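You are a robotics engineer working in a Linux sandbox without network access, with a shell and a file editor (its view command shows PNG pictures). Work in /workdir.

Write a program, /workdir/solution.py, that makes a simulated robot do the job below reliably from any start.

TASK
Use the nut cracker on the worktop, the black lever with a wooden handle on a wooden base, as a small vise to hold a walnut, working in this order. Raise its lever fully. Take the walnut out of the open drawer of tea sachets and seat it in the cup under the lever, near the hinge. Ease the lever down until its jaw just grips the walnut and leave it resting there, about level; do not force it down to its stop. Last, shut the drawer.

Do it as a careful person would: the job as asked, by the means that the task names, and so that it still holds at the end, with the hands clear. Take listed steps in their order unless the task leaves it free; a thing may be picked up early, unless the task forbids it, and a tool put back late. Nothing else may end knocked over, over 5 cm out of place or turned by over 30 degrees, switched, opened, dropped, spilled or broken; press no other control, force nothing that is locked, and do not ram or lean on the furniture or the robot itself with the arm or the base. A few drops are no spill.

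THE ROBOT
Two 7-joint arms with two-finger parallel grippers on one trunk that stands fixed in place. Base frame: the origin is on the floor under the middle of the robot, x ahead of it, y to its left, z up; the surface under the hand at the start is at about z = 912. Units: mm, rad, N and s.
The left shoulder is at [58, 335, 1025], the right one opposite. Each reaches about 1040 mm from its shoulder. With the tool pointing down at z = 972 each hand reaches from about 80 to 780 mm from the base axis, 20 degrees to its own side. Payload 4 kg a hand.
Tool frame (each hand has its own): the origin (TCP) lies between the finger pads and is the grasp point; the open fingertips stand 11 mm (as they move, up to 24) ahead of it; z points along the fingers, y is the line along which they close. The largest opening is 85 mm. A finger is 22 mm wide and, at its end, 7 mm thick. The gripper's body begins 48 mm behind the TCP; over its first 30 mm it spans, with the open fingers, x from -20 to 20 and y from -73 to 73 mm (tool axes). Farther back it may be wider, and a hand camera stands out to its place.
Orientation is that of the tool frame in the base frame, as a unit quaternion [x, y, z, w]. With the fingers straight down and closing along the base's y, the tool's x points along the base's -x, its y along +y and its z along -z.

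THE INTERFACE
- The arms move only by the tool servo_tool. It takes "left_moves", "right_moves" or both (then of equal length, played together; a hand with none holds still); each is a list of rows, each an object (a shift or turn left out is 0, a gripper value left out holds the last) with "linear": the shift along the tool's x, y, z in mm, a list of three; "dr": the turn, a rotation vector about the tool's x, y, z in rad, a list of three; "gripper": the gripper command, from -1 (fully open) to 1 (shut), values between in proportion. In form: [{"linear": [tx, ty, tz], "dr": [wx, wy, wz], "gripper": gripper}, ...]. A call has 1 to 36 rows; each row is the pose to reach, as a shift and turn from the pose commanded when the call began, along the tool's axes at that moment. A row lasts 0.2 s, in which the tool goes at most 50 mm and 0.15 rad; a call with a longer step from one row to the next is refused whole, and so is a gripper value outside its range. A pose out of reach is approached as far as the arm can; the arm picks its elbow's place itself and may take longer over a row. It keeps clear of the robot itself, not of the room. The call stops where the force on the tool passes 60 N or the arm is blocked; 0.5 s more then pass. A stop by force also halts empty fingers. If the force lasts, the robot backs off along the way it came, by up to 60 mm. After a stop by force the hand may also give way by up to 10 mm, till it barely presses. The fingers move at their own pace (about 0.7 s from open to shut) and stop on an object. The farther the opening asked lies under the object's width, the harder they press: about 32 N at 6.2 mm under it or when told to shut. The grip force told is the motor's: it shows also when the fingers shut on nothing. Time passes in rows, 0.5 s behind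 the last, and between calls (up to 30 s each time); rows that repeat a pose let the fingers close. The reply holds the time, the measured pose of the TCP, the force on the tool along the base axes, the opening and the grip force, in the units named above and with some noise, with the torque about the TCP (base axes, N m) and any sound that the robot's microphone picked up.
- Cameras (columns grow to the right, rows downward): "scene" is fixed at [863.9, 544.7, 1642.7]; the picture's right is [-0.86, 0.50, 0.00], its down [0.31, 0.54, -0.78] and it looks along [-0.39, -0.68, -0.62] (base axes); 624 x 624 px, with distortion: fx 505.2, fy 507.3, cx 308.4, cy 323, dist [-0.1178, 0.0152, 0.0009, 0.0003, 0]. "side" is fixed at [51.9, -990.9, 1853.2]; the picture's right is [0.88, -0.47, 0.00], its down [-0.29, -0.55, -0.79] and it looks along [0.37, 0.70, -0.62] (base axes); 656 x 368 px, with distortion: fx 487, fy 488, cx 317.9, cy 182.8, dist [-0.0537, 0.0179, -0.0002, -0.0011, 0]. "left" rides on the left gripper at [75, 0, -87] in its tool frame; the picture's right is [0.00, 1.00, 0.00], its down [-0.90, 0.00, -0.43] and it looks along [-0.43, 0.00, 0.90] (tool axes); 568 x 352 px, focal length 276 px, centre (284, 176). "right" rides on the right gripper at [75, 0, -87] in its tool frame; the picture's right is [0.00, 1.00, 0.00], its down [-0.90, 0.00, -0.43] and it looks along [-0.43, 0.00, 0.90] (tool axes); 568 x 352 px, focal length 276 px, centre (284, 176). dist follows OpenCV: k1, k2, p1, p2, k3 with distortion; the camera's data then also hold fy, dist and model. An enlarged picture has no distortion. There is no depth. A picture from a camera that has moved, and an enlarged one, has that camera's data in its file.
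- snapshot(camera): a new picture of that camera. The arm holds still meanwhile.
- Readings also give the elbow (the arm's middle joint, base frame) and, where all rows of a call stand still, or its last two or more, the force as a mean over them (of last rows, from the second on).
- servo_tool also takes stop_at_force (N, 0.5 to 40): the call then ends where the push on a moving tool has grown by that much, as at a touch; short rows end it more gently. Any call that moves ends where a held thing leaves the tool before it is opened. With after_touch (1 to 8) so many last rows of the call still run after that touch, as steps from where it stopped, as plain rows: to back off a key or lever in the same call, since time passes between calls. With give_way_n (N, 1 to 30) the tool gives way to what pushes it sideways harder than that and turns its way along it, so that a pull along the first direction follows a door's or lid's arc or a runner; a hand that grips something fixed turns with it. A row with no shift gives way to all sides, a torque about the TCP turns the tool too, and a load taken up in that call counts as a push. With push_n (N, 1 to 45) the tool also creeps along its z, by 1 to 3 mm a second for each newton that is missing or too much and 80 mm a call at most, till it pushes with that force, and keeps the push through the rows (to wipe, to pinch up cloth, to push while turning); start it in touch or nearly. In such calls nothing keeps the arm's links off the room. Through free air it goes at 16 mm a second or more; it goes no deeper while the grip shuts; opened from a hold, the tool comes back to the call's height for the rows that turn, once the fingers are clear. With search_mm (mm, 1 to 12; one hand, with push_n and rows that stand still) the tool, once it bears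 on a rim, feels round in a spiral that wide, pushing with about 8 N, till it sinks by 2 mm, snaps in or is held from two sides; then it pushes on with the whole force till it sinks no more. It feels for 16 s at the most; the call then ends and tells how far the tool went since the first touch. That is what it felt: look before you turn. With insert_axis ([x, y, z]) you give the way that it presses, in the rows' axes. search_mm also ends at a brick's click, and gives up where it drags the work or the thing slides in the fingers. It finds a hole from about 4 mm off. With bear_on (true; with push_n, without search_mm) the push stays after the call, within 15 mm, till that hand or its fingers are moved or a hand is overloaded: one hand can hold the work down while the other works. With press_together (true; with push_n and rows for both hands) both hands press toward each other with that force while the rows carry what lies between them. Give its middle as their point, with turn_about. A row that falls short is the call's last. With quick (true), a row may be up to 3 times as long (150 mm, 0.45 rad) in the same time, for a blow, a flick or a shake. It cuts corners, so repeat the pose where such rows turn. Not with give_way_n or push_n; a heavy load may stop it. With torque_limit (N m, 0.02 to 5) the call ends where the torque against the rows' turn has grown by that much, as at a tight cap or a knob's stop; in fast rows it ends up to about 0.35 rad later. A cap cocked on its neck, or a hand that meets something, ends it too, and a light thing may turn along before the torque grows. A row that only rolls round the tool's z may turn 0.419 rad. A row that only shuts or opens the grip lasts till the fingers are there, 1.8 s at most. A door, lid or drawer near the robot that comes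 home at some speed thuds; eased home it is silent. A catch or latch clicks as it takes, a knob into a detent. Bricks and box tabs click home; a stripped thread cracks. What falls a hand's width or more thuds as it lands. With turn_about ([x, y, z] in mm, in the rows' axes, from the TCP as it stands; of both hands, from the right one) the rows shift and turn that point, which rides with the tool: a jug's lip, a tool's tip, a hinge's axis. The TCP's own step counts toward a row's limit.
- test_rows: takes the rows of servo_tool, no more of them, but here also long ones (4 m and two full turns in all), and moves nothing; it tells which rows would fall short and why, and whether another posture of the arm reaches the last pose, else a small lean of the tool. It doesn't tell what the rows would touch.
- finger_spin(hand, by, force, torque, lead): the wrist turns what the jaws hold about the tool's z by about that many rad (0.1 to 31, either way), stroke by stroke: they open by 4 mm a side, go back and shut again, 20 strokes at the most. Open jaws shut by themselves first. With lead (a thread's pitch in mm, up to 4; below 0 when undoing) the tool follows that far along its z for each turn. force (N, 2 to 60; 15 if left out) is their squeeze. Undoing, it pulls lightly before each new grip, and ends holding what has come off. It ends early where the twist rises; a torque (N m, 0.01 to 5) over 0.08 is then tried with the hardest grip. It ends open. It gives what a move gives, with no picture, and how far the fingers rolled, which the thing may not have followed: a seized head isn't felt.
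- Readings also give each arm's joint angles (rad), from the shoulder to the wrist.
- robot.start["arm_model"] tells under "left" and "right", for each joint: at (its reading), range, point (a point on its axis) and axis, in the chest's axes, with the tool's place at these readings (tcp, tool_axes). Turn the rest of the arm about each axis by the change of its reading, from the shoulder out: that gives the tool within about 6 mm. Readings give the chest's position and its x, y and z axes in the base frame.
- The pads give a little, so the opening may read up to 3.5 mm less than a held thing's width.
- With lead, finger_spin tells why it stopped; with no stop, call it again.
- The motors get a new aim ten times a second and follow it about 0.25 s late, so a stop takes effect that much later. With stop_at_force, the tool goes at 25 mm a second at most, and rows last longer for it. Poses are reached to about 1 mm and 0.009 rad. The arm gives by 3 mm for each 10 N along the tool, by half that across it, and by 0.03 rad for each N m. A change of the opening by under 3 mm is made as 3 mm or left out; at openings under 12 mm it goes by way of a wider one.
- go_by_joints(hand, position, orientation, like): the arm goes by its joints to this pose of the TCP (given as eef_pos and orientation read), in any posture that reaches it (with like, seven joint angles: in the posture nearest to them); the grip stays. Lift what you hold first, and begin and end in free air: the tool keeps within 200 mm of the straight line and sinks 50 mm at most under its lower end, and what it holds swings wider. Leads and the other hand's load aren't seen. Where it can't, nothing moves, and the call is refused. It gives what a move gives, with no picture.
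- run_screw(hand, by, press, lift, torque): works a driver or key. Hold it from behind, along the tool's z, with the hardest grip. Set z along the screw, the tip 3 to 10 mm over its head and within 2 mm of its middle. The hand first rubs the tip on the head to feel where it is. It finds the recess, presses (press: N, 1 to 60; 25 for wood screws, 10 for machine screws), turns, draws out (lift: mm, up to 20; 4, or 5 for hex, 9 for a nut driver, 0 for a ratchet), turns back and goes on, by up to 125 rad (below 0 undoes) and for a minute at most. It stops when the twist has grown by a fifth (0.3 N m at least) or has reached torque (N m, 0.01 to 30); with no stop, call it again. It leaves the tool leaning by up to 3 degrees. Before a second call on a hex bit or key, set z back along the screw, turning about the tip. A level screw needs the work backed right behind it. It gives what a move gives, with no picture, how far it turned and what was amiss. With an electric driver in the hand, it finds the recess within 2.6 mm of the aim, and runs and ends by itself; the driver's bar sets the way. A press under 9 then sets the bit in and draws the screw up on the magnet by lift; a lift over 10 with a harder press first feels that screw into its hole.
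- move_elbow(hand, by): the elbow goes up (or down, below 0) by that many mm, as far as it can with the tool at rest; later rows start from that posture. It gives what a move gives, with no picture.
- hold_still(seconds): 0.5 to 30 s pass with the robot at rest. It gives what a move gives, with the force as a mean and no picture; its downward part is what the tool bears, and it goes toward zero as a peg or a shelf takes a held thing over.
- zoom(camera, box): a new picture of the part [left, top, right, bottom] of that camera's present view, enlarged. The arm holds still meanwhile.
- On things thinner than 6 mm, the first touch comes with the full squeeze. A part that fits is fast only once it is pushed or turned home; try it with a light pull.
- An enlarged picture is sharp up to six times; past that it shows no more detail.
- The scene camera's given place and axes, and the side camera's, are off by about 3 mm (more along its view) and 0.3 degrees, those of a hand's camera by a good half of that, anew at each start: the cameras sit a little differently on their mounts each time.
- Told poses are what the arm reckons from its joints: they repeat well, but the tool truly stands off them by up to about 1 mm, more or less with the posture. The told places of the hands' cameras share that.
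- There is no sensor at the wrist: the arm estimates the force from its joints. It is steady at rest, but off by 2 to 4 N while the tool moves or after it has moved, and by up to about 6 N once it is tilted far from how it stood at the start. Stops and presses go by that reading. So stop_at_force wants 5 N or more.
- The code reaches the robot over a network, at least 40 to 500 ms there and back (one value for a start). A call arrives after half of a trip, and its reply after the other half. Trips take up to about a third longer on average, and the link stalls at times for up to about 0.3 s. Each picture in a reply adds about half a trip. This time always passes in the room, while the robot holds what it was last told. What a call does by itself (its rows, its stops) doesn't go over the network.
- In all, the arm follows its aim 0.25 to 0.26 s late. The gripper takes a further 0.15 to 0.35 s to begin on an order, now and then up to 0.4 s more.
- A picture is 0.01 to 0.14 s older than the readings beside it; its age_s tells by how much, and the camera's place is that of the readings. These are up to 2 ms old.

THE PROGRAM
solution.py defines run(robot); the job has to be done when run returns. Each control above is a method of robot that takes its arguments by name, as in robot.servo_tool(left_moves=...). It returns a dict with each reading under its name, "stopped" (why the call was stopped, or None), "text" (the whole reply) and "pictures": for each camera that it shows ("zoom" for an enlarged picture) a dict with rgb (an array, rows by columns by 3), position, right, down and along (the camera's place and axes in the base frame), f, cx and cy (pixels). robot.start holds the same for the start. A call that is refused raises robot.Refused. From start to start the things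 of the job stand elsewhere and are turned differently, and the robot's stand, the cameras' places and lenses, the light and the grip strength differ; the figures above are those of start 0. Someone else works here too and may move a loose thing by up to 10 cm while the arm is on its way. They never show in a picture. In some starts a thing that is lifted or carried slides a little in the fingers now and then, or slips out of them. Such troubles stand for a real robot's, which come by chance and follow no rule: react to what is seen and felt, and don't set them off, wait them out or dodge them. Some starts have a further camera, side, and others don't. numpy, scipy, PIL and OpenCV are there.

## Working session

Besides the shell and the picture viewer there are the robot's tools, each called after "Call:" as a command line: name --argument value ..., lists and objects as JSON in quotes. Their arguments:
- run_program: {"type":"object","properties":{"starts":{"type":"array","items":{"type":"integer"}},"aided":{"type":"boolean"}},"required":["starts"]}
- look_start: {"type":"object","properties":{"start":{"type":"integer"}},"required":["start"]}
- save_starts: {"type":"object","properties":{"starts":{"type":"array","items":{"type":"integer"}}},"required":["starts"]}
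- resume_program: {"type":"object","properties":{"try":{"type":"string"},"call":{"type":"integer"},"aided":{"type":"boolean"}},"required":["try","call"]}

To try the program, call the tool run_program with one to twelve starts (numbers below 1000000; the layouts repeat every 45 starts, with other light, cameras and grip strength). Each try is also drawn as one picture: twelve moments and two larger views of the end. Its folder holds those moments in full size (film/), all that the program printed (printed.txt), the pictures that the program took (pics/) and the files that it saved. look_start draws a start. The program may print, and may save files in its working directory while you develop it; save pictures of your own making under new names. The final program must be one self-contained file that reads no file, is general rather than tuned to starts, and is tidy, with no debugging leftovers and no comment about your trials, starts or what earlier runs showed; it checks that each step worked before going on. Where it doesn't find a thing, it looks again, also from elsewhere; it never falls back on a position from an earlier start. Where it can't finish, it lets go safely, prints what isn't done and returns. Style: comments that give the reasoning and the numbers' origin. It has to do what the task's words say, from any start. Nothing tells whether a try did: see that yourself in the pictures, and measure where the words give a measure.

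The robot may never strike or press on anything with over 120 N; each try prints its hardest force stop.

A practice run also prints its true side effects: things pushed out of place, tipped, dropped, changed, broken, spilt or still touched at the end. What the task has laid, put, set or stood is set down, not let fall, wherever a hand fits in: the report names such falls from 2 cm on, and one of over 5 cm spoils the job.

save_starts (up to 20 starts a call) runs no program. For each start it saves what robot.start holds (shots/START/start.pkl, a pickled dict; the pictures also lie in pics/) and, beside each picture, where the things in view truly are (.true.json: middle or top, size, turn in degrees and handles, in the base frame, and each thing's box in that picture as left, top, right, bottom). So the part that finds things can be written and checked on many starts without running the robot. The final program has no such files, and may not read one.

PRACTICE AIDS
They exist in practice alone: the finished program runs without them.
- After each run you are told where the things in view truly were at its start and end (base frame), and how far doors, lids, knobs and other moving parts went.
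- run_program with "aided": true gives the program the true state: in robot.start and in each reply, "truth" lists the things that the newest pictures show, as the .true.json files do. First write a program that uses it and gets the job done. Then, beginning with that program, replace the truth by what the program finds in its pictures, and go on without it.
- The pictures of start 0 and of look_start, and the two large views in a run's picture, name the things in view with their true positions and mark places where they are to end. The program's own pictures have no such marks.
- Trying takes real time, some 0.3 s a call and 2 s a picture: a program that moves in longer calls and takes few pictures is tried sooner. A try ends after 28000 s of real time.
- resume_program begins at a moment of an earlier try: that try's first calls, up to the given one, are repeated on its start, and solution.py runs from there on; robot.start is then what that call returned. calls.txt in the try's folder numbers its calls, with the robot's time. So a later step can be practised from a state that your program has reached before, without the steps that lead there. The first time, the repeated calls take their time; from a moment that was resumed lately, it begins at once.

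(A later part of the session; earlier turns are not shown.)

```bash
cd /workdir && cmp solution.py dev/core.py && echo same && wc -l solution.py && python -c "import ast;ast.parse(open('solution.py').read())" && sed -n 1,260p solution.py
```

```text
same
1042 solution.py
"""Clamp a walnut in the nut cracker, then shut the drawer that it came from.

The right arm does the work, and the left one is drawn back to make room for it. The cracker and the
drawer are found by matching simple solid models of them to the pictures. Every step begins with a
look and ends with a check, so a step that goes wrong can let go and simply begin again.

Lengths are in mm and angles in degrees. The sizes of the things were measured in pictures of them;
those of the robot come from its description and its joint model.
"""
import itertools

import cv2
import numpy as np
from scipy.spatial import ConvexHull
from scipy.spatial.transform import Rotation

X, Y, Z = np.eye(3)
WORKTOP = 912.0
NUT = 15.5  # the walnut's radius
TRIES = 5  # for each step


class Setback(Exception):
    """An attempt at a step has failed."""


def require(condition, otherwise):
    if not condition:
        raise Setback(otherwise)


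# ------------------------------------------------------------------------------------------ geometry

def length(vector):
    return np.linalg.norm(vector, axis=-1)


def unit(vector):
    return np.asarray(vector, float) / length(vector)[..., None]


def turn(axis, degrees):
    return Rotation.from_rotvec(unit(axis) * np.radians(degrees)).as_matrix()


def bearing(vector):
    return np.degrees(np.arctan2(vector[1], vector[0]))


def frame(z, x):
    """Axes (as columns) with this z, and an x as near to the given one as it can be."""
    z = unit(z)
    x = unit(x - z * (x @ z))
    return np.stack([x, np.cross(z, x), z], 1)


def ring(count):
    angle = np.arange(count) * 2 * np.pi / count
    return np.stack([np.cos(angle), np.sin(angle)], 1)


def grid(radius, spacing):
    """A level square of points round the origin."""
    steps = np.arange(-radius, radius + 0.1, spacing)
    return np.stack(np.meshgrid(steps, steps, [0]), -1).reshape(-1, 3)


def box(x0, x1, y0, y1, z0, z1, bevel=0.0):
    """A convex solid is kept as the list of its corners."""
    corners = np.array([[x, y, z] for x in (x0, x1) for y in (y0, y1) for z in (z0, z1)], float)
    inward = np.sign(corners.mean(0) - corners) * bevel
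    return np.concatenate([corners + inward * (1 - axis) for axis in (X, Y, Z)]) if bevel else corners


def rod(radius, z0, z1):
    return np.array([[radius * c, radius * s, z] for z in (z0, z1) for c, s in ring(16)])


def skin(solids):
    """Points on the surfaces of the solids, one to a cell of 8 mm."""
    weights = np.array([[i, j, 16 - i - j] for i in range(17) for j in range(17 - i)]) / 16
    points = np.concatenate([(weights @ solid[ConvexHull(solid).simplices]).reshape(-1, 3) for solid in solids])
    return points[np.unique(points // 8, axis=0, return_index=True)[1]]


def depth_to(solid, eye, rays):
    """How far each ray runs before it meets the solid (infinity if it misses)."""
    faces = ConvexHull(solid).equations
    slope = rays @ faces[:, :3].T
    reach = -(faces[:, :3] @ eye + faces[:, 3]) / np.where(np.abs(slope) < 1e-9, 1e-9, slope)
    enter, leave = np.where(slope < 0, reach, 0).max(-1), np.where(slope < 0, np.inf, reach).min(-1)
    return np.where(enter < leave, enter, np.inf)


# ------------------------------------------------------------------------------------------ the hand

OPEN = 85.0
FORK = 30.0  # an opening that leaves the lever's handle 5 mm of play
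LAG = 2.0  # the angle by which the lever trails that fork under 5 N: half is play, half is the fingers' give
SHOULDER = np.array([58.0, -335.0, 1025.0])
UPPER_ARM, FOREARM, WRIST_TO_TCP = 421.0, 314.0, 309.0
REACH = (275.0, 705.0)  # from the shoulder to the wrist, 30 mm inside what the elbow's range allows
CAMERA = np.array([75.0, 0.0, -87.0])
CAMERA_AXES = turn(Y, -25.6)  # it looks along [-0.43, 0, 0.90]; its x is the picture's up
# Knuckles, housing, wrist, cable boss, camera and camera bracket, in the tool frame.
HAND_BODY = [box(-20, 20, -70, 70, -100, -60), rod(40, -145, -85), rod(45, -330, -145),
             box(-50, -28, -20, 20, -125, -85), box(62, 97, -14, 14, -116, -81), box(35, 77, -46, 46, -168, -140)]


def fingertip(width):
    """How far the fingertips stand ahead of the TCP: they swing on an arc, from 11 (open) to 24 (shut)."""
    return 11 + 13 * np.sqrt(max(0.0, 1 - (width / OPEN) ** 2))


def finger_solids(width):
    end, inner = fingertip(width), width / 2
    pad = np.r_[box(-11, 11, inner, inner + 7, end - 8, end), box(-11, 11, inner, inner + 14, end - 40, end - 14)]
    link = np.r_[box(-19, 19, inner - 2, inner + 24, end - 45, end - 36), box(-20, 20, 5, 73, -65, -60)]
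    return [part * [1, side, 1] for side in (1, -1) for part in (pad, link)]


def leaning(toward, tilt, camera_behind=False):
    """Tool axes with the fingers tilted from straight down toward a level direction, closing level."""
    axes = turn(np.cross(toward, Z), tilt) @ frame(-Z, toward)
    return axes @ turn(Z, 180) if camera_behind else axes


def viewpoint(target, direction, distance, up):
    """The tool pose from which the hand's camera sees the target along this direction."""
    axes = frame(direction, up) @ CAMERA_AXES.T
    return target - distance * unit(direction) - axes @ CAMERA, axes


def shoulder_to_wrist(position, axes):
    return position - WRIST_TO_TCP * axes[:, 2] - SHOULDER


def elbow_up(position, axes):
    """The right arm's joint angles for a pose, with the elbow straight above the line to the wrist."""
    wrist = shoulder_to_wrist(position, axes)
    bend = np.arccos(np.clip((wrist @ wrist - UPPER_ARM ** 2 - FOREARM ** 2) / (2 * UPPER_ARM * FOREARM), -1, 0.99))
    pan = np.arctan2(wrist[1], wrist[0])
    dip = np.arctan2(length(wrist[:2]), wrist[2]) - np.angle(UPPER_ARM + FOREARM * np.exp(1j * bend))
    forearm = Rotation.from_euler("ZY", [pan, dip + bend])
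    twist, nod, roll = (forearm.inv() * Rotation.from_matrix(axes)).as_euler("ZYZ")
    if abs(twist) > 2.4:  # near the forearm's limit of 3.05 rad, the wrist nods the other way instead
        twist, nod, roll = twist - np.sign(twist) * np.pi, -nod, roll + np.pi
    return np.array([pan, dip, 0, bend, -twist, nod, -roll % (2 * np.pi) - np.pi])


def tool_axes(joints):
    """The tool's axes at these joint angles: the joints turn about z and y by turns."""
    axes = np.eye(3)
    for axis, angle in zip((Z, Y, -Z, Y, -Z, Y, -Z), np.degrees(joints)):
        axes = axes @ turn(axis, angle)
    return axes @ turn(Z, 180)


# ------------------------------------------------------------------------------------------ pictures

# Colours are kept as logarithms (of brightness, red / green and green / blue), and only their differences
# between neighbouring spots are used for the cracker and the drawer: exposure and colour cast drop out.
# Brightness counts less, as shadows change it too.
BRIGHT, RED, YELLOW = np.diag([0.4, 1, 1])
WARM = (RED + YELLOW) / 2 ** 0.5


class View:
    """A picture with its camera. What lies outside it or behind the fingers reads as NaN."""

    def __init__(self, picture, fingers=(), mount_error=0.0, cast=0.0):
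        self.focal = picture["f"]
        # The half pixel moves the origin from the first pixel's corner to its middle.
        lens = np.array([[self.focal, 0, picture["cx"] - 0.5],
                         [0, picture.get("fy", self.focal), picture["cy"] - 0.5], [0, 0, 1]])
        # The blur and the 5 grey levels keep the grain of dark spots from passing for colour.
        r, g, b = cv2.split(np.log(cv2.GaussianBlur(np.float32(picture["rgb"]), (0, 0), 1.0) + 5))
        self.colour = cv2.merge([(r + g + b) / 3, r - g, g - b]) - np.float32(cast)
        if picture.get("dist") is not None:
            bent, lens = lens, lens * [0.9, 0.9, 1]  # a shorter lens keeps the corners in
            distortion = np.array(picture["dist"], float)
            maps = cv2.initUndistortRectifyMap(bent, distortion, None, lens, r.shape[::-1], cv2.CV_32FC1)
            self.colour = cv2.remap(self.colour, *maps, cv2.INTER_LINEAR, borderValue=(np.nan,) * 3)
        self.eye = np.array(picture["position"], float) - mount_error
        self.axes = np.array([picture["right"], picture["down"], picture["along"]], float)
        self.matrix = lens @ self.axes
        hidden = np.zeros(r.shape, np.uint8)
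        for solid in fingers:
            rim = cv2.convexHull(self.pixels(solid).round().astype(np.int32))
            cv2.fillConvexPoly(hidden, rim, 1)
            cv2.polylines(hidden, [rim], True, 1, int(self.focal / 24))  # 2.5 mm to spare, 120 mm off
        self.colour[hidden > 0] = np.nan

    def pixels(self, points):
        scaled = (points - self.eye) @ self.matrix.T
        return scaled[..., :2] / np.maximum(scaled[..., 2:], 1.0)

    def at(self, points):
        """The colours at which points of the room appear."""
        pixels = np.float32(self.pixels(points)).reshape(len(points), -1, 2)
        return cv2.remap(self.colour, pixels, None, cv2.INTER_LINEAR, borderValue=(np.nan,) * 3).reshape(points.shape)


# -------------------------------------------------------------------------------------------- models

class Thing:
    """A model whose state is x, y, heading and one joint. Its own x runs away from the robot, its y to
    the left, and its z is 0 on the worktop.

    solids() gives convex parts, each with the quality in which it exceeds what lies round it (None for
    a part that only hides others). contrasts() gives groups of point pairs: in each pair the first point
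    should have more of the group's quality, which is scaled so that a clear difference is 1.
    """

    def __init__(self, *state):
        self.state = np.array(state, float)
        self.origin, self.axes, self.joint = np.r_[state[:2], WORKTOP], turn(Z, state[2]), state[3]
        self.rear, self.left = self.axes[:, 0], self.axes[:, 1]

    def shifted(self, change):
        return type(self)(*(self.state + change))

    def with_joint(self, joint):
        return type(self)(*self.state[:3], joint)

    def point(self, local):
        return self.origin + np.array(local, float) @ self.axes.T

    def local(self, points):
        return (points - self.origin) @ self.axes


class Cracker(Thing):
    """The origin lies under the hinge, and the joint is the lever's angle over the level."""
    NAME = "nut cracker"
    TRAVEL = (-6, 80)
    PART_WAY = 30  # from here up, the lever stays where it is left and the open hand fits round its handle
    MIDDLE = np.array([-115.0, 0, 0])
    STRAY = 130  # how far off a guess may be: somebody may have moved it by 10 cm
    HINGE = np.array([0, 0, 63.0])
    SEAT = np.array([-45.0, 0, 39.0])  # the middle of a walnut that lies in the cup
    BASE_TOP = 19.0
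    GRIP = 225  # from the hinge to where the handle is pinched

    def on_lever(self, local):
        return self.HINGE + np.array(local, float) @ turn(Y, self.joint).T

    def solids(self):
        return [(box(-262, 32, -49.5, 49.5, 0, self.BASE_TOP, 2.5), WARM),  # wooden base
                (box(-66, -23, -21, 21, 17, 32, 3), -BRIGHT),  # cup
                (box(-16, 15.5, 14, 21.5, 18, 75, 2), -BRIGHT),  # the hinge's two cheeks
                (box(-16, 15.5, -21.5, -14, 18, 75, 2), -BRIGHT),
                (self.on_lever(box(-152, 10, -10.5, 10.5, -7, 7, 1.5)), -BRIGHT),  # black bar
                (self.on_lever(rod(12.6, -252, -152)[:, ::-1]), BRIGHT)]  # wooden handle

    def contrasts(self):
        run = np.linspace(-200, 15, 6)
        bar = [self.on_lever([-r, 0, 0]) for r in (0, 45, 90, 135)]
        handle = [self.on_lever([-r, 0, 0]) for r in (170, 192, 214, 236)]
        # Wood beside grey worktop on three sides, black iron in the middle, a pale handle on the bar.
```

Call:
run_program --starts '[137,138,139,140,141,142,143,144,145,146]'

```text
start 137: the program ran to its end; ended at 300 s after 143 calls; force stops 0; side effects: none; picture: runs/029_start137/film.png
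truly, at the start (base frame, mm): nut cracker lever middle [632.0, -198.0, 961.0], turned to -6.0 degrees (shut -6.0, open 80.0); walnut middle [689.0, 178.0, 766.0], turned 133.0 degrees; nut cracker cup top [697.0, -262.0, 935.0], turned -135.0 degrees; toaster drawer middle [705.0, 138.0, 771.0], slid to 250.0 (shut 0.0, open 340.0); dishwasher cancel button middle [346.0, -296.0, 806.0], slid to -0.0 (shut 0.0, open 2.0); dishwasher start button middle [300.0, -342.0, 806.0], slid to -0.0 (shut 0.0, open 2.0); dishwasher quick button middle [402.0, -240.0, 806.0], slid to -0.0 (shut 0.0, open 2.0); dishwasher normal button middle [431.0, -211.0, 806.0], slid to -0.0 (shut 0.0, open 2.0); nut cracker middle [647.0, -212.0, 950.0], turned -135.0 degrees; dishwasher heavy button middle [459.0, -183.0, 806.0], slid to -0.0 (shut 0.0, open 2.0); lemon middle [623.0, -571.0, 935.0], turned -133.0 degrees
truly, at the end (base frame, mm): nut cracker lever middle [632.0, -196.0, 974.0], turned to -0.4 degrees (shut -6.0, open 80.0); walnut middle [696.0, -259.0, 951.0], turned 71.0 degrees; nut cracker cup top [696.0, -261.0, 935.0], turned -135.0 degrees; toaster drawer middle [882.0, -38.0, 771.0], slid to -0.0 (shut 0.0, open 340.0); tea sachet middle [766.0, -23.0, 749.0], turned -132.0 degrees; tea sachet middle [814.0, 31.0, 749.0], turned -135.0 degrees; tea sachet middle [863.0, 83.0, 749.0], turned -134.0 degrees; nut cracker middle [647.0, -211.0, 950.0], turned -135.0 degrees
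truly, parts that move: nut cracker lever turns from -6 (shut) to 80 (open) degrees: -6 at the start, -6 to 80 on the way, -0.4 at the end; toaster drawer slides from 0 (shut) to 340 (open) mm: 250 at the start, -0 to 250 on the way, -0 at the end; dishwasher cancel button slides from 0 (shut) to 2 (open) mm: -0 at the start, -0 to -0 on the way, -0 at the end; dishwasher start button slides from 0 (shut) to 2 (open) mm: -0 at the start, -0 to -0 on the way, -0 at the end; dishwasher quick button slides from 0 (shut) to 2 (open) mm: -0 at the start, -0 to -0 on the way, -0 at the end; dishwasher normal button slides from 0 (shut) to 2 (open) mm: -0 at the start, -0 to -0 on the way, -0 at the end; dishwasher heavy button slides from 0 (shut) to 2 (open) mm: -0 at the start, -0 to -0 on the way, -0 at the end; browning dial turns from 0 (shut) to 180 (open) degrees: 90 at the start, 90 to 90 on the way, 90 at the end
Done: the lever rests on the walnut at -0.2 degrees, and the drawer is shut.

start 138: the program ran to its end; ended at 279 s after 125 calls; force stops 0; side effects: none; picture: runs/029_start138/film.png
truly, at the start (base frame, mm): nut cracker lever middle [606.0, -323.0, 961.0], turned to -6.0 degrees (shut -6.0, open 80.0); walnut middle [739.0, 156.0, 765.0], turned 174.0 degrees; nut cracker cup top [670.0, -387.0, 935.0], turned -135.0 degrees; toaster drawer middle [705.0, 138.0, 771.0], slid to 250.0 (shut 0.0, open 340.0)
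truly, at the end (base frame, mm): nut cracker lever middle [607.0, -322.0, 974.0], turned to -0.3 degrees (shut -6.0, open 80.0); walnut middle [670.0, -384.0, 951.0], turned 138.0 degrees; nut cracker cup top [671.0, -387.0, 935.0], turned -135.0 degrees; toaster drawer middle [882.0, -38.0, 771.0], slid to -0.0 (shut 0.0, open 340.0); tea sachet middle [764.0, -22.0, 749.0], turned -132.0 degrees; tea sachet middle [814.0, 31.0, 749.0], turned -135.0 degrees; tea sachet middle [861.0, 84.0, 749.0], turned -134.0 degrees; dishwasher heavy button middle [459.0, -183.0, 806.0], slid to -0.0 (shut 0.0, open 2.0); tea sachet middle [819.0, -78.0, 749.0], turned -131.0 degrees
truly, parts that move: nut cracker lever turns from -6 (shut) to 80 (open) degrees: -6 at the start, -6 to 80 on the way, -0.3 at the end; toaster drawer slides from 0 (shut) to 340 (open) mm: 250 at the start, -0 to 250 on the way, -0 at the end; dishwasher quick button slides from 0 (shut) to 2 (open) mm: -0 at the start, -0 to -0 on the way, -0 at the end; dishwasher cancel button slides from 0 (shut) to 2 (open) mm: -0 at the start, -0 to -0 on the way, -0 at the end; dishwasher normal button slides from 0 (shut) to 2 (open) mm: -0 at the start, -0 to -0 on the way, -0 at the end; dishwasher heavy button slides from 0 (shut) to 2 (open) mm: -0 at the start, -0 to -0 on the way, -0 at the end; dishwasher start button slides from 0 (shut) to 2 (open) mm: -0 at the start, -0 to -0 on the way, -0 at the end; browning dial turns from 0 (shut) to 180 (open) degrees: 90 at the start, 90 to 90 on the way, 90 at the end
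Done: the lever rests on the walnut at -0.6 degrees, and the drawer is shut.

start 139: the program ran to its end; ended at 326 s after 126 calls; force stops 0; side effects: none; picture: runs/029_start139/film.png
truly, at the start (base frame, mm): nut cracker lever middle [534.0, -322.0, 961.0], turned to -6.0 degrees (shut -6.0, open 80.0); walnut middle [752.0, 124.0, 766.0], turned -133.0 degrees; nut cracker cup top [598.0, -386.0, 935.0], turned -135.0 degrees; toaster drawer middle [705.0, 68.0, 771.0], slid to 250.0 (shut 0.0, open 340.0); tea sachet middle [576.0, 96.0, 749.0], turned -132.0 degrees; tea sachet middle [627.0, 147.0, 749.0], turned -135.0 degrees; nut cracker middle [548.0, -336.0, 950.0], turned -135.0 degrees; tea sachet middle [676.0, 199.0, 749.0], turned -134.0 degrees; tea sachet middle [632.0, 38.0, 749.0], turned -131.0 degrees
truly, at the end (base frame, mm): nut cracker lever middle [533.0, -321.0, 974.0], turned to -0.4 degrees (shut -6.0, open 80.0); walnut middle [596.0, -386.0, 951.0], turned 153.0 degrees; nut cracker cup top [598.0, -386.0, 935.0], turned -135.0 degrees; toaster drawer middle [882.0, -109.0, 771.0], slid to -0.0 (shut 0.0, open 340.0); tea sachet middle [754.0, -82.0, 749.0], turned -132.0 degrees; tea sachet middle [806.0, -32.0, 749.0], turned -135.0 degrees; tea sachet middle [855.0, 20.0, 749.0], turned -134.0 degrees; tea sachet middle [811.0, -141.0, 749.0], turned -131.0 degrees; tea sachet middle [864.0, -89.0, 749.0], turned -132.0 degrees
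truly, parts that move: nut cracker lever turns from -6 (shut) to 80 (open) degrees: -6 at the start, -6 to 80 on the way, -0.4 at the end; toaster drawer slides from 0 (shut) to 340 (open) mm: 250 at the start, -0 to 250 on the way, -0 at the end; dishwasher quick button slides from 0 (shut) to 2 (open) mm: -0 at the start, -0 to -0 on the way, -0 at the end; dishwasher normal button slides from 0 (shut) to 2 (open) mm: -0 at the start, -0 to -0 on the way, -0 at the end; dishwasher cancel button slides from 0 (shut) to 2 (open) mm: -0 at the start, -0 to -0 on the way, -0 at the end; dishwasher start button slides from 0 (shut) to 2 (open) mm: -0 at the start, -0 to -0 on the way, -0 at the end; browning dial turns from 0 (shut) to 180 (open) degrees: 90 at the start, 90 to 90 on the way, 90 at the end; toaster cancel button slides from 0 (shut) to 2 (open) mm: -0 at the start, -0 to -0 on the way, -0 at the end
Done: the lever rests on the walnut at -0.6 degrees, and the drawer is shut.

start 140: the program ran to its end; ended at 270 s after 125 calls; force stops 0; side effects: none; picture: runs/029_start140/film.png
truly, at the start (base frame, mm): nut cracker lever middle [609.0, -326.0, 961.0], turned to -6.0 degrees (shut -6.0, open 80.0); walnut middle [761.0, 206.0, 766.0], turned -111.0 degrees; nut cracker cup top [673.0, -390.0, 935.0], turned -135.0 degrees; toaster drawer middle [705.0, 138.0, 771.0], slid to 250.0 (shut 0.0, open 340.0)
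truly, at the end (base frame, mm): nut cracker lever middle [609.0, -324.0, 974.0], turned to -0.4 degrees (shut -6.0, open 80.0); walnut middle [672.0, -389.0, 951.0], turned 148.0 degrees; nut cracker cup top [674.0, -389.0, 935.0], turned -135.0 degrees; toaster drawer middle [882.0, -38.0, 771.0], slid to -0.0 (shut 0.0, open 340.0); tea sachet middle [758.0, -15.0, 749.0], turned -132.0 degrees; tea sachet middle [809.0, 36.0, 749.0], turned -135.0 degrees; tea sachet middle [858.0, 88.0, 749.0], turned -134.0 degrees; dishwasher heavy button middle [459.0, -183.0, 806.0], slid to -0.0 (shut 0.0, open 2.0); tea sachet middle [814.0, -73.0, 749.0], turned -131.0 degrees; dishwasher normal button middle [431.0, -211.0, 806.0], slid to -0.0 (shut 0.0, open 2.0)
truly, parts that move: nut cracker lever turns from -6 (shut) to 80 (open) degrees: -6 at the start, -6 to 77.7 on the way, -0.4 at the end; toaster drawer slides from 0 (shut) to 340 (open) mm: 250 at the start, -0 to 250 on the way, -0 at the end; dishwasher quick button slides from 0 (shut) to 2 (open) mm: -0 at the start, -0 to -0 on the way, -0 at the end; dishwasher cancel button slides from 0 (shut) to 2 (open) mm: -0 at the start, -0 to -0 on the way, -0 at the end; dishwasher normal button slides from 0 (shut) to 2 (open) mm: -0 at the start, -0 to -0 on the way, -0 at the end; dishwasher heavy button slides from 0 (shut) to 2 (open) mm: -0 at the start, -0 to -0 on the way, -0 at the end; dishwasher start button slides from 0 (shut) to 2 (open) mm: -0 at the start, -0 to -0 on the way, -0 at the end; browning dial turns from 0 (shut) to 180 (open) degrees: 90 at the start, 90 to 90 on the way, 90 at the end
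Done: the lever rests on the walnut at -0.3 degrees, and the drawer is shut.

start 141: the program ran to its end; ended at 287 s after 143 calls; force stops 0; side effects: none; picture: runs/029_start141/film.png
truly, at the start (base frame, mm): nut cracker lever middle [647.0, -183.0, 961.0], turned to -6.0 degrees (shut -6.0, open 80.0); walnut middle [735.0, 126.0, 766.0], turned -97.0 degrees; nut cracker cup top [711.0, -247.0, 935.0], turned -135.0 degrees; toaster drawer middle [705.0, 138.0, 771.0], slid to 250.0 (shut 0.0, open 340.0); dishwasher cancel button middle [346.0, -296.0, 806.0], slid to -0.0 (shut 0.0, open 2.0); dishwasher start button middle [300.0, -342.0, 806.0], slid to -0.0 (shut 0.0, open 2.0); dishwasher quick button middle [402.0, -240.0, 806.0], slid to -0.0 (shut 0.0, open 2.0); dishwasher normal button middle [431.0, -211.0, 806.0], slid to -0.0 (shut 0.0, open 2.0); dishwasher heavy button middle [459.0, -183.0, 806.0], slid to -0.0 (shut 0.0, open 2.0); nut cracker middle [661.0, -198.0, 950.0], turned -135.0 degrees; lemon middle [638.0, -556.0, 935.0], turned -133.0 degrees
truly, at the end (base frame, mm): nut cracker lever middle [647.0, -182.0, 974.0], turned to -0.4 degrees (shut -6.0, open 80.0); walnut middle [714.0, -248.0, 951.0], turned -126.0 degrees; nut cracker cup top [712.0, -247.0, 935.0], turned -135.0 degrees; toaster drawer middle [882.0, -38.0, 771.0], slid to -0.0 (shut 0.0, open 340.0); tea sachet middle [763.0, -21.0, 749.0], turned -132.0 degrees; tea sachet middle [817.0, 27.0, 749.0], turned -135.0 degrees; nut cracker middle [662.0, -197.0, 950.0], turned -135.0 degrees; tea sachet middle [866.0, 79.0, 749.0], turned -134.0 degrees; dishwasher heavy button middle [459.0, -183.0, 806.0], slid to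 -0.0 (shut 0.0, open 2.0); dishwasher normal button middle [431.0, -211.0, 806.0], slid to -0.0 (shut 0.0, open 2.0)
truly, parts that move: nut cracker lever turns from -6 (shut) to 80 (open) degrees: -6 at the start, -6 to 80 on the way, -0.4 at the end; toaster drawer slides from 0 (shut) to 340 (open) mm: 250 at the start, -0 to 250 on the way, -0 at the end; dishwasher cancel button slides from 0 (shut) to 2 (open) mm: -0 at the start, -0 to -0 on the way, -0 at the end; dishwasher start button slides from 0 (shut) to 2 (open) mm: -0 at the start, -0 to -0 on the way, -0 at the end; dishwasher quick button slides from 0 (shut) to 2 (open) mm: -0 at the start, -0 to -0 on the way, -0 at the end; dishwasher normal button slides from 0 (shut) to 2 (open) mm: -0 at the start, -0 to -0 on the way, -0 at the end; dishwasher heavy button slides from 0 (shut) to 2 (open) mm: -0 at the start, -0 to -0 on the way, -0 at the end; browning dial turns from 0 (shut) to 180 (open) degrees: 90 at the start, 90 to 90 on the way, 90 at the end
Done: the lever rests on the walnut at -0.4 degrees, and the drawer is shut.

start 142: the program ran to its end; ended at 269 s after 125 calls; force stops 0; side effects: none; picture: runs/029_start142/film.png
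truly, at the start (base frame, mm): nut cracker lever middle [642.0, -260.0, 961.0], turned to -6.0 degrees (shut -6.0, open 80.0); walnut middle [674.0, 78.0, 766.0], turned -167.0 degrees; nut cracker cup top [706.0, -324.0, 935.0], turned -135.0 degrees; toaster drawer middle [705.0, 68.0, 771.0], slid to 250.0 (shut 0.0, open 340.0); tea sachet middle [576.0, 96.0, 749.0], turned -132.0 degrees; tea sachet middle [627.0, 147.0, 749.0], turned -135.0 degrees; tea sachet middle [676.0, 199.0, 749.0], turned -134.0 degrees; tea sachet middle [632.0, 38.0, 749.0], turned -131.0 degrees
truly, at the end (base frame, mm): nut cracker lever middle [642.0, -259.0, 977.0], turned to 1.0 degrees (shut -6.0, open 80.0); walnut middle [703.0, -319.0, 952.0], turned -175.0 degrees; nut cracker cup top [707.0, -324.0, 935.0], turned -135.0 degrees; toaster drawer middle [882.0, -109.0, 771.0], slid to -0.0 (shut 0.0, open 340.0); tea sachet middle [758.0, -86.0, 749.0], turned -132.0 degrees; tea sachet middle [809.0, -35.0, 749.0], turned -135.0 degrees; tea sachet middle [858.0, 17.0, 749.0], turned -134.0 degrees; nut cracker middle [657.0, -274.0, 950.0], turned -135.0 degrees; tea sachet middle [814.0, -144.0, 749.0], turned -131.0 degrees
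truly, parts that move: nut cracker lever turns from -6 (shut) to 80 (open) degrees: -6 at the start, -6 to 80 on the way, 1 at the end; toaster drawer slides from 0 (shut) to 340 (open) mm: 250 at the start, -0 to 250 on the way, -0 at the end; dishwasher heavy button slides from 0 (shut) to 2 (open) mm: -0 at the start, -0 to -0 on the way, -0 at the end; dishwasher normal button slides from 0 (shut) to 2 (open) mm: -0 at the start, -0 to -0 on the way, -0 at the end; dishwasher quick button slides from 0 (shut) to 2 (open) mm: -0 at the start, -0 to -0 on the way, -0 at the end; browning dial turns from 0 (shut) to 180 (open) degrees: 90 at the start, 90 to 90 on the way, 90 at the end; dishwasher cancel button slides from 0 (shut) to 2 (open) mm: -0 at the start, -0 to -0 on the way, -0 at the end; toaster cancel button slides from 0 (shut) to 2 (open) mm: -0 at the start, -0 to -0 on the way, -0 at the end
Done: the lever rests on the walnut at 0.9 degrees, and the drawer is shut.

start 143: the program ran to its end; ended at 305 s after 128 calls; force stops 0; side effects: none; picture: runs/029_start143/film.png
truly, at the start (base frame, mm): nut cracker lever middle [497.0, -333.0, 961.0], turned to -6.0 degrees (shut -6.0, open 80.0); walnut middle [701.0, 156.0, 766.0], turned -111.0 degrees; nut cracker cup top [561.0, -397.0, 935.0], turned -135.0 degrees; toaster drawer middle [705.0, 138.0, 771.0], slid to 250.0 (shut 0.0, open 340.0); nut cracker middle [512.0, -348.0, 950.0], turned -135.0 degrees
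truly, at the end (base frame, mm): nut cracker lever middle [497.0, -335.0, 976.0], turned to 0.4 degrees (shut -6.0, open 80.0); walnut middle [564.0, -409.0, 952.0], turned -157.0 degrees; nut cracker cup top [562.0, -400.0, 935.0], turned -135.0 degrees; toaster drawer middle [882.0, -38.0, 771.0], slid to -0.0 (shut 0.0, open 340.0); tea sachet middle [766.0, -24.0, 749.0], turned -132.0 degrees; tea sachet middle [818.0, 27.0, 749.0], turned -135.0 degrees; tea sachet middle [867.0, 79.0, 749.0], turned -134.0 degrees; dishwasher heavy button middle [459.0, -183.0, 806.0], slid to -0.0 (shut 0.0, open 2.0); dishwasher normal button middle [431.0, -211.0, 806.0], slid to -0.0 (shut 0.0, open 2.0); tea sachet middle [820.0, -79.0, 749.0], turned -131.0 degrees
truly, parts that move: nut cracker lever turns from -6 (shut) to 80 (open) degrees: -6 at the start, -6 to 80 on the way, 0.4 at the end; toaster drawer slides from 0 (shut) to 340 (open) mm: 250 at the start, -0 to 250 on the way, -0 at the end; dishwasher cancel button slides from 0 (shut) to 2 (open) mm: -0 at the start, -0 to -0 on the way, -0 at the end; dishwasher quick button slides from 0 (shut) to 2 (open) mm: -0 at the start, -0 to -0 on the way, -0 at the end; dishwasher start button slides from 0 (shut) to 2 (open) mm: -0 at the start, -0 to -0 on the way, -0 at the end; dishwasher normal button slides from 0 (shut) to 2 (open) mm: -0 at the start, -0 to -0 on the way, -0 at the end; dishwasher heavy button slides from 0 (shut) to 2 (open) mm: -0 at the start, -0 to -0 on the way, -0 at the end; dishwasher door turns from 0 (shut) to 88 (open) degrees: 0 at the start, 0 to 0 on the way, 0 at the end
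Done: the lever rests on the walnut at -0.2 degrees, and the drawer is shut.

start 144: the program ran to its end; ended at 332 s after 142 calls; force stops 0; side effects: none; picture: runs/029_start144/film.png
truly, at the start (base frame, mm): nut cracker lever middle [649.0, -366.0, 961.0], turned to -6.0 degrees (shut -6.0, open 80.0); walnut middle [707.0, 153.0, 766.0], turned 81.0 degrees; nut cracker cup top [713.0, -430.0, 935.0], turned -135.0 degrees; toaster drawer middle [705.0, 138.0, 771.0], slid to 250.0 (shut 0.0, open 340.0)
truly, at the end (base frame, mm): nut cracker lever middle [648.0, -365.0, 974.0], turned to -0.4 degrees (shut -6.0, open 80.0); walnut middle [712.0, -429.0, 951.0], turned 49.0 degrees; nut cracker cup top [713.0, -429.0, 935.0], turned -135.0 degrees; toaster drawer middle [882.0, -38.0, 771.0], slid to -0.0 (shut 0.0, open 340.0); tea sachet middle [756.0, -13.0, 749.0], turned -132.0 degrees; tea sachet middle [807.0, 38.0, 749.0], turned -135.0 degrees; tea sachet middle [856.0, 90.0, 749.0], turned -134.0 degrees; dishwasher heavy button middle [459.0, -183.0, 806.0], slid to -0.0 (shut 0.0, open 2.0); tea sachet middle [812.0, -71.0, 749.0], turned -131.0 degrees; dishwasher normal button middle [431.0, -211.0, 806.0], slid to -0.0 (shut 0.0, open 2.0)
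truly, parts that move: nut cracker lever turns from -6 (shut) to 80 (open) degrees: -6 at the start, -6 to 80 on the way, -0.4 at the end; toaster drawer slides from 0 (shut) to 340 (open) mm: 250 at the start, -0 to 250 on the way, -0 at the end; dishwasher quick button slides from 0 (shut) to 2 (open) mm: -0 at the start, -0 to -0 on the way, -0 at the end; dishwasher normal button slides from 0 (shut) to 2 (open) mm: -0 at the start, -0 to -0 on the way, -0 at the end; dishwasher heavy button slides from 0 (shut) to 2 (open) mm: -0 at the start, -0 to -0 on the way, -0 at the end; dishwasher cancel button slides from 0 (shut) to 2 (open) mm: -0 at the start, -0 to -0 on the way, -0 at the end; dishwasher start button slides from 0 (shut) to 2 (open) mm: -0 at the start, -0 to -0 on the way, -0 at the end; browning dial turns from 0 (shut) to 180 (open) degrees: 90 at the start, 90 to 90 on the way, 90 at the end
Done: the lever rests on the walnut at -1.0 degrees, and the drawer is shut.

start 145: the program ran to its end; ended at 325 s after 128 calls; force stops 0; side effects: none; picture: runs/029_start145/film.png
truly, at the start (base frame, mm): nut cracker lever middle [528.0, -246.0, 961.0], turned to -6.0 degrees (shut -6.0, open 80.0); walnut middle [721.0, 218.0, 766.0], turned 142.0 degrees; nut cracker cup top [593.0, -310.0, 935.0], turned -135.0 degrees; toaster drawer middle [705.0, 138.0, 771.0], slid to 250.0 (shut 0.0, open 340.0); nut cracker middle [543.0, -260.0, 950.0], turned -135.0 degrees
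truly, at the end (base frame, mm): nut cracker lever middle [528.0, -246.0, 974.0], turned to -0.4 degrees (shut -6.0, open 80.0); walnut middle [591.0, -309.0, 951.0], turned 76.0 degrees; nut cracker cup top [592.0, -310.0, 935.0], turned -135.0 degrees; toaster drawer middle [882.0, -38.0, 771.0], slid to -0.0 (shut 0.0, open 340.0); tea sachet middle [761.0, -18.0, 749.0], turned -132.0 degrees; tea sachet middle [814.0, 30.0, 749.0], turned -135.0 degrees; tea sachet middle [863.0, 82.0, 749.0], turned -133.0 degrees; dishwasher heavy button middle [459.0, -183.0, 806.0], slid to -0.0 (shut 0.0, open 2.0); tea sachet middle [816.0, -76.0, 749.0], turned -131.0 degrees
truly, parts that move: nut cracker lever turns from -6 (shut) to 80 (open) degrees: -6 at the start, -6 to 80 on the way, -0.4 at the end; toaster drawer slides from 0 (shut) to 340 (open) mm: 250 at the start, -0 to 250 on the way, -0 at the end; dishwasher quick button slides from 0 (shut) to 2 (open) mm: -0 at the start, -0 to -0 on the way, -0 at the end; dishwasher normal button slides from 0 (shut) to 2 (open) mm: -0 at the start, -0 to -0 on the way, -0 at the end; dishwasher heavy button slides from 0 (shut) to 2 (open) mm: -0 at the start, -0 to -0 on the way, -0 at the end; dishwasher cancel button slides from 0 (shut) to 2 (open) mm: -0 at the start, -0 to -0 on the way, -0 at the end; dishwasher start button slides from 0 (shut) to 2 (open) mm: -0 at the start, -0 to -0 on the way, -0 at the end; browning dial turns from 0 (shut) to 180 (open) degrees: 90 at the start, 90 to 90 on the way, 90 at the end
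Done: the lever rests on the walnut at -0.0 degrees, and the drawer is shut.

start 146: the program ran to its end; ended at 290 s after 129 calls; force stops 0; side effects: none; picture: runs/029_start146/film.png
truly, at the start (base frame, mm): nut cracker lever middle [594.0, -237.0, 961.0], turned to -6.0 degrees (shut -6.0, open 80.0); walnut middle [724.0, 113.0, 766.0], turned 109.0 degrees; nut cracker cup top [658.0, -301.0, 935.0], turned -135.0 degrees; toaster drawer middle [705.0, 138.0, 771.0], slid to 250.0 (shut 0.0, open 340.0)
truly, at the end (base frame, mm): nut cracker lever middle [593.0, -237.0, 974.0], turned to -0.4 degrees (shut -6.0, open 80.0); walnut middle [657.0, -298.0, 951.0], turned 79.0 degrees; nut cracker cup top [658.0, -301.0, 935.0], turned -135.0 degrees; toaster drawer middle [882.0, -38.0, 771.0], slid to -0.0 (shut 0.0, open 340.0); tea sachet middle [765.0, -23.0, 749.0], turned -132.0 degrees; tea sachet middle [816.0, 28.0, 749.0], turned -135.0 degrees; tea sachet middle [865.0, 80.0, 749.0], turned -134.0 degrees; tea sachet middle [819.0, -79.0, 749.0], turned -131.0 degrees
truly, parts that move: nut cracker lever turns from -6 (shut) to 80 (open) degrees: -6 at the start, -6 to 80 on the way, -0.4 at the end; toaster drawer slides from 0 (shut) to 340 (open) mm: 250 at the start, -0 to 250 on the way, -0 at the end; dishwasher normal button slides from 0 (shut) to 2 (open) mm: -0 at the start, -0 to -0 on the way, -0 at the end; dishwasher heavy button slides from 0 (shut) to 2 (open) mm: -0 at the start, -0 to -0 on the way, -0 at the end; dishwasher quick button slides from 0 (shut) to 2 (open) mm: -0 at the start, -0 to -0 on the way, -0 at the end; dishwasher cancel button slides from 0 (shut) to 2 (open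) mm: -0 at the start, -0 to -0 on the way, -0 at the end; dishwasher start button slides from 0 (shut) to 2 (open) mm: -0 at the start, -0 to -0 on the way, -0 at the end; browning dial turns from 0 (shut) to 180 (open) degrees: 90 at the start, 90 to 90 on the way, 90 at the end
Done: the lever rests on the walnut at -0.7 degrees, and the drawer is shut.
```

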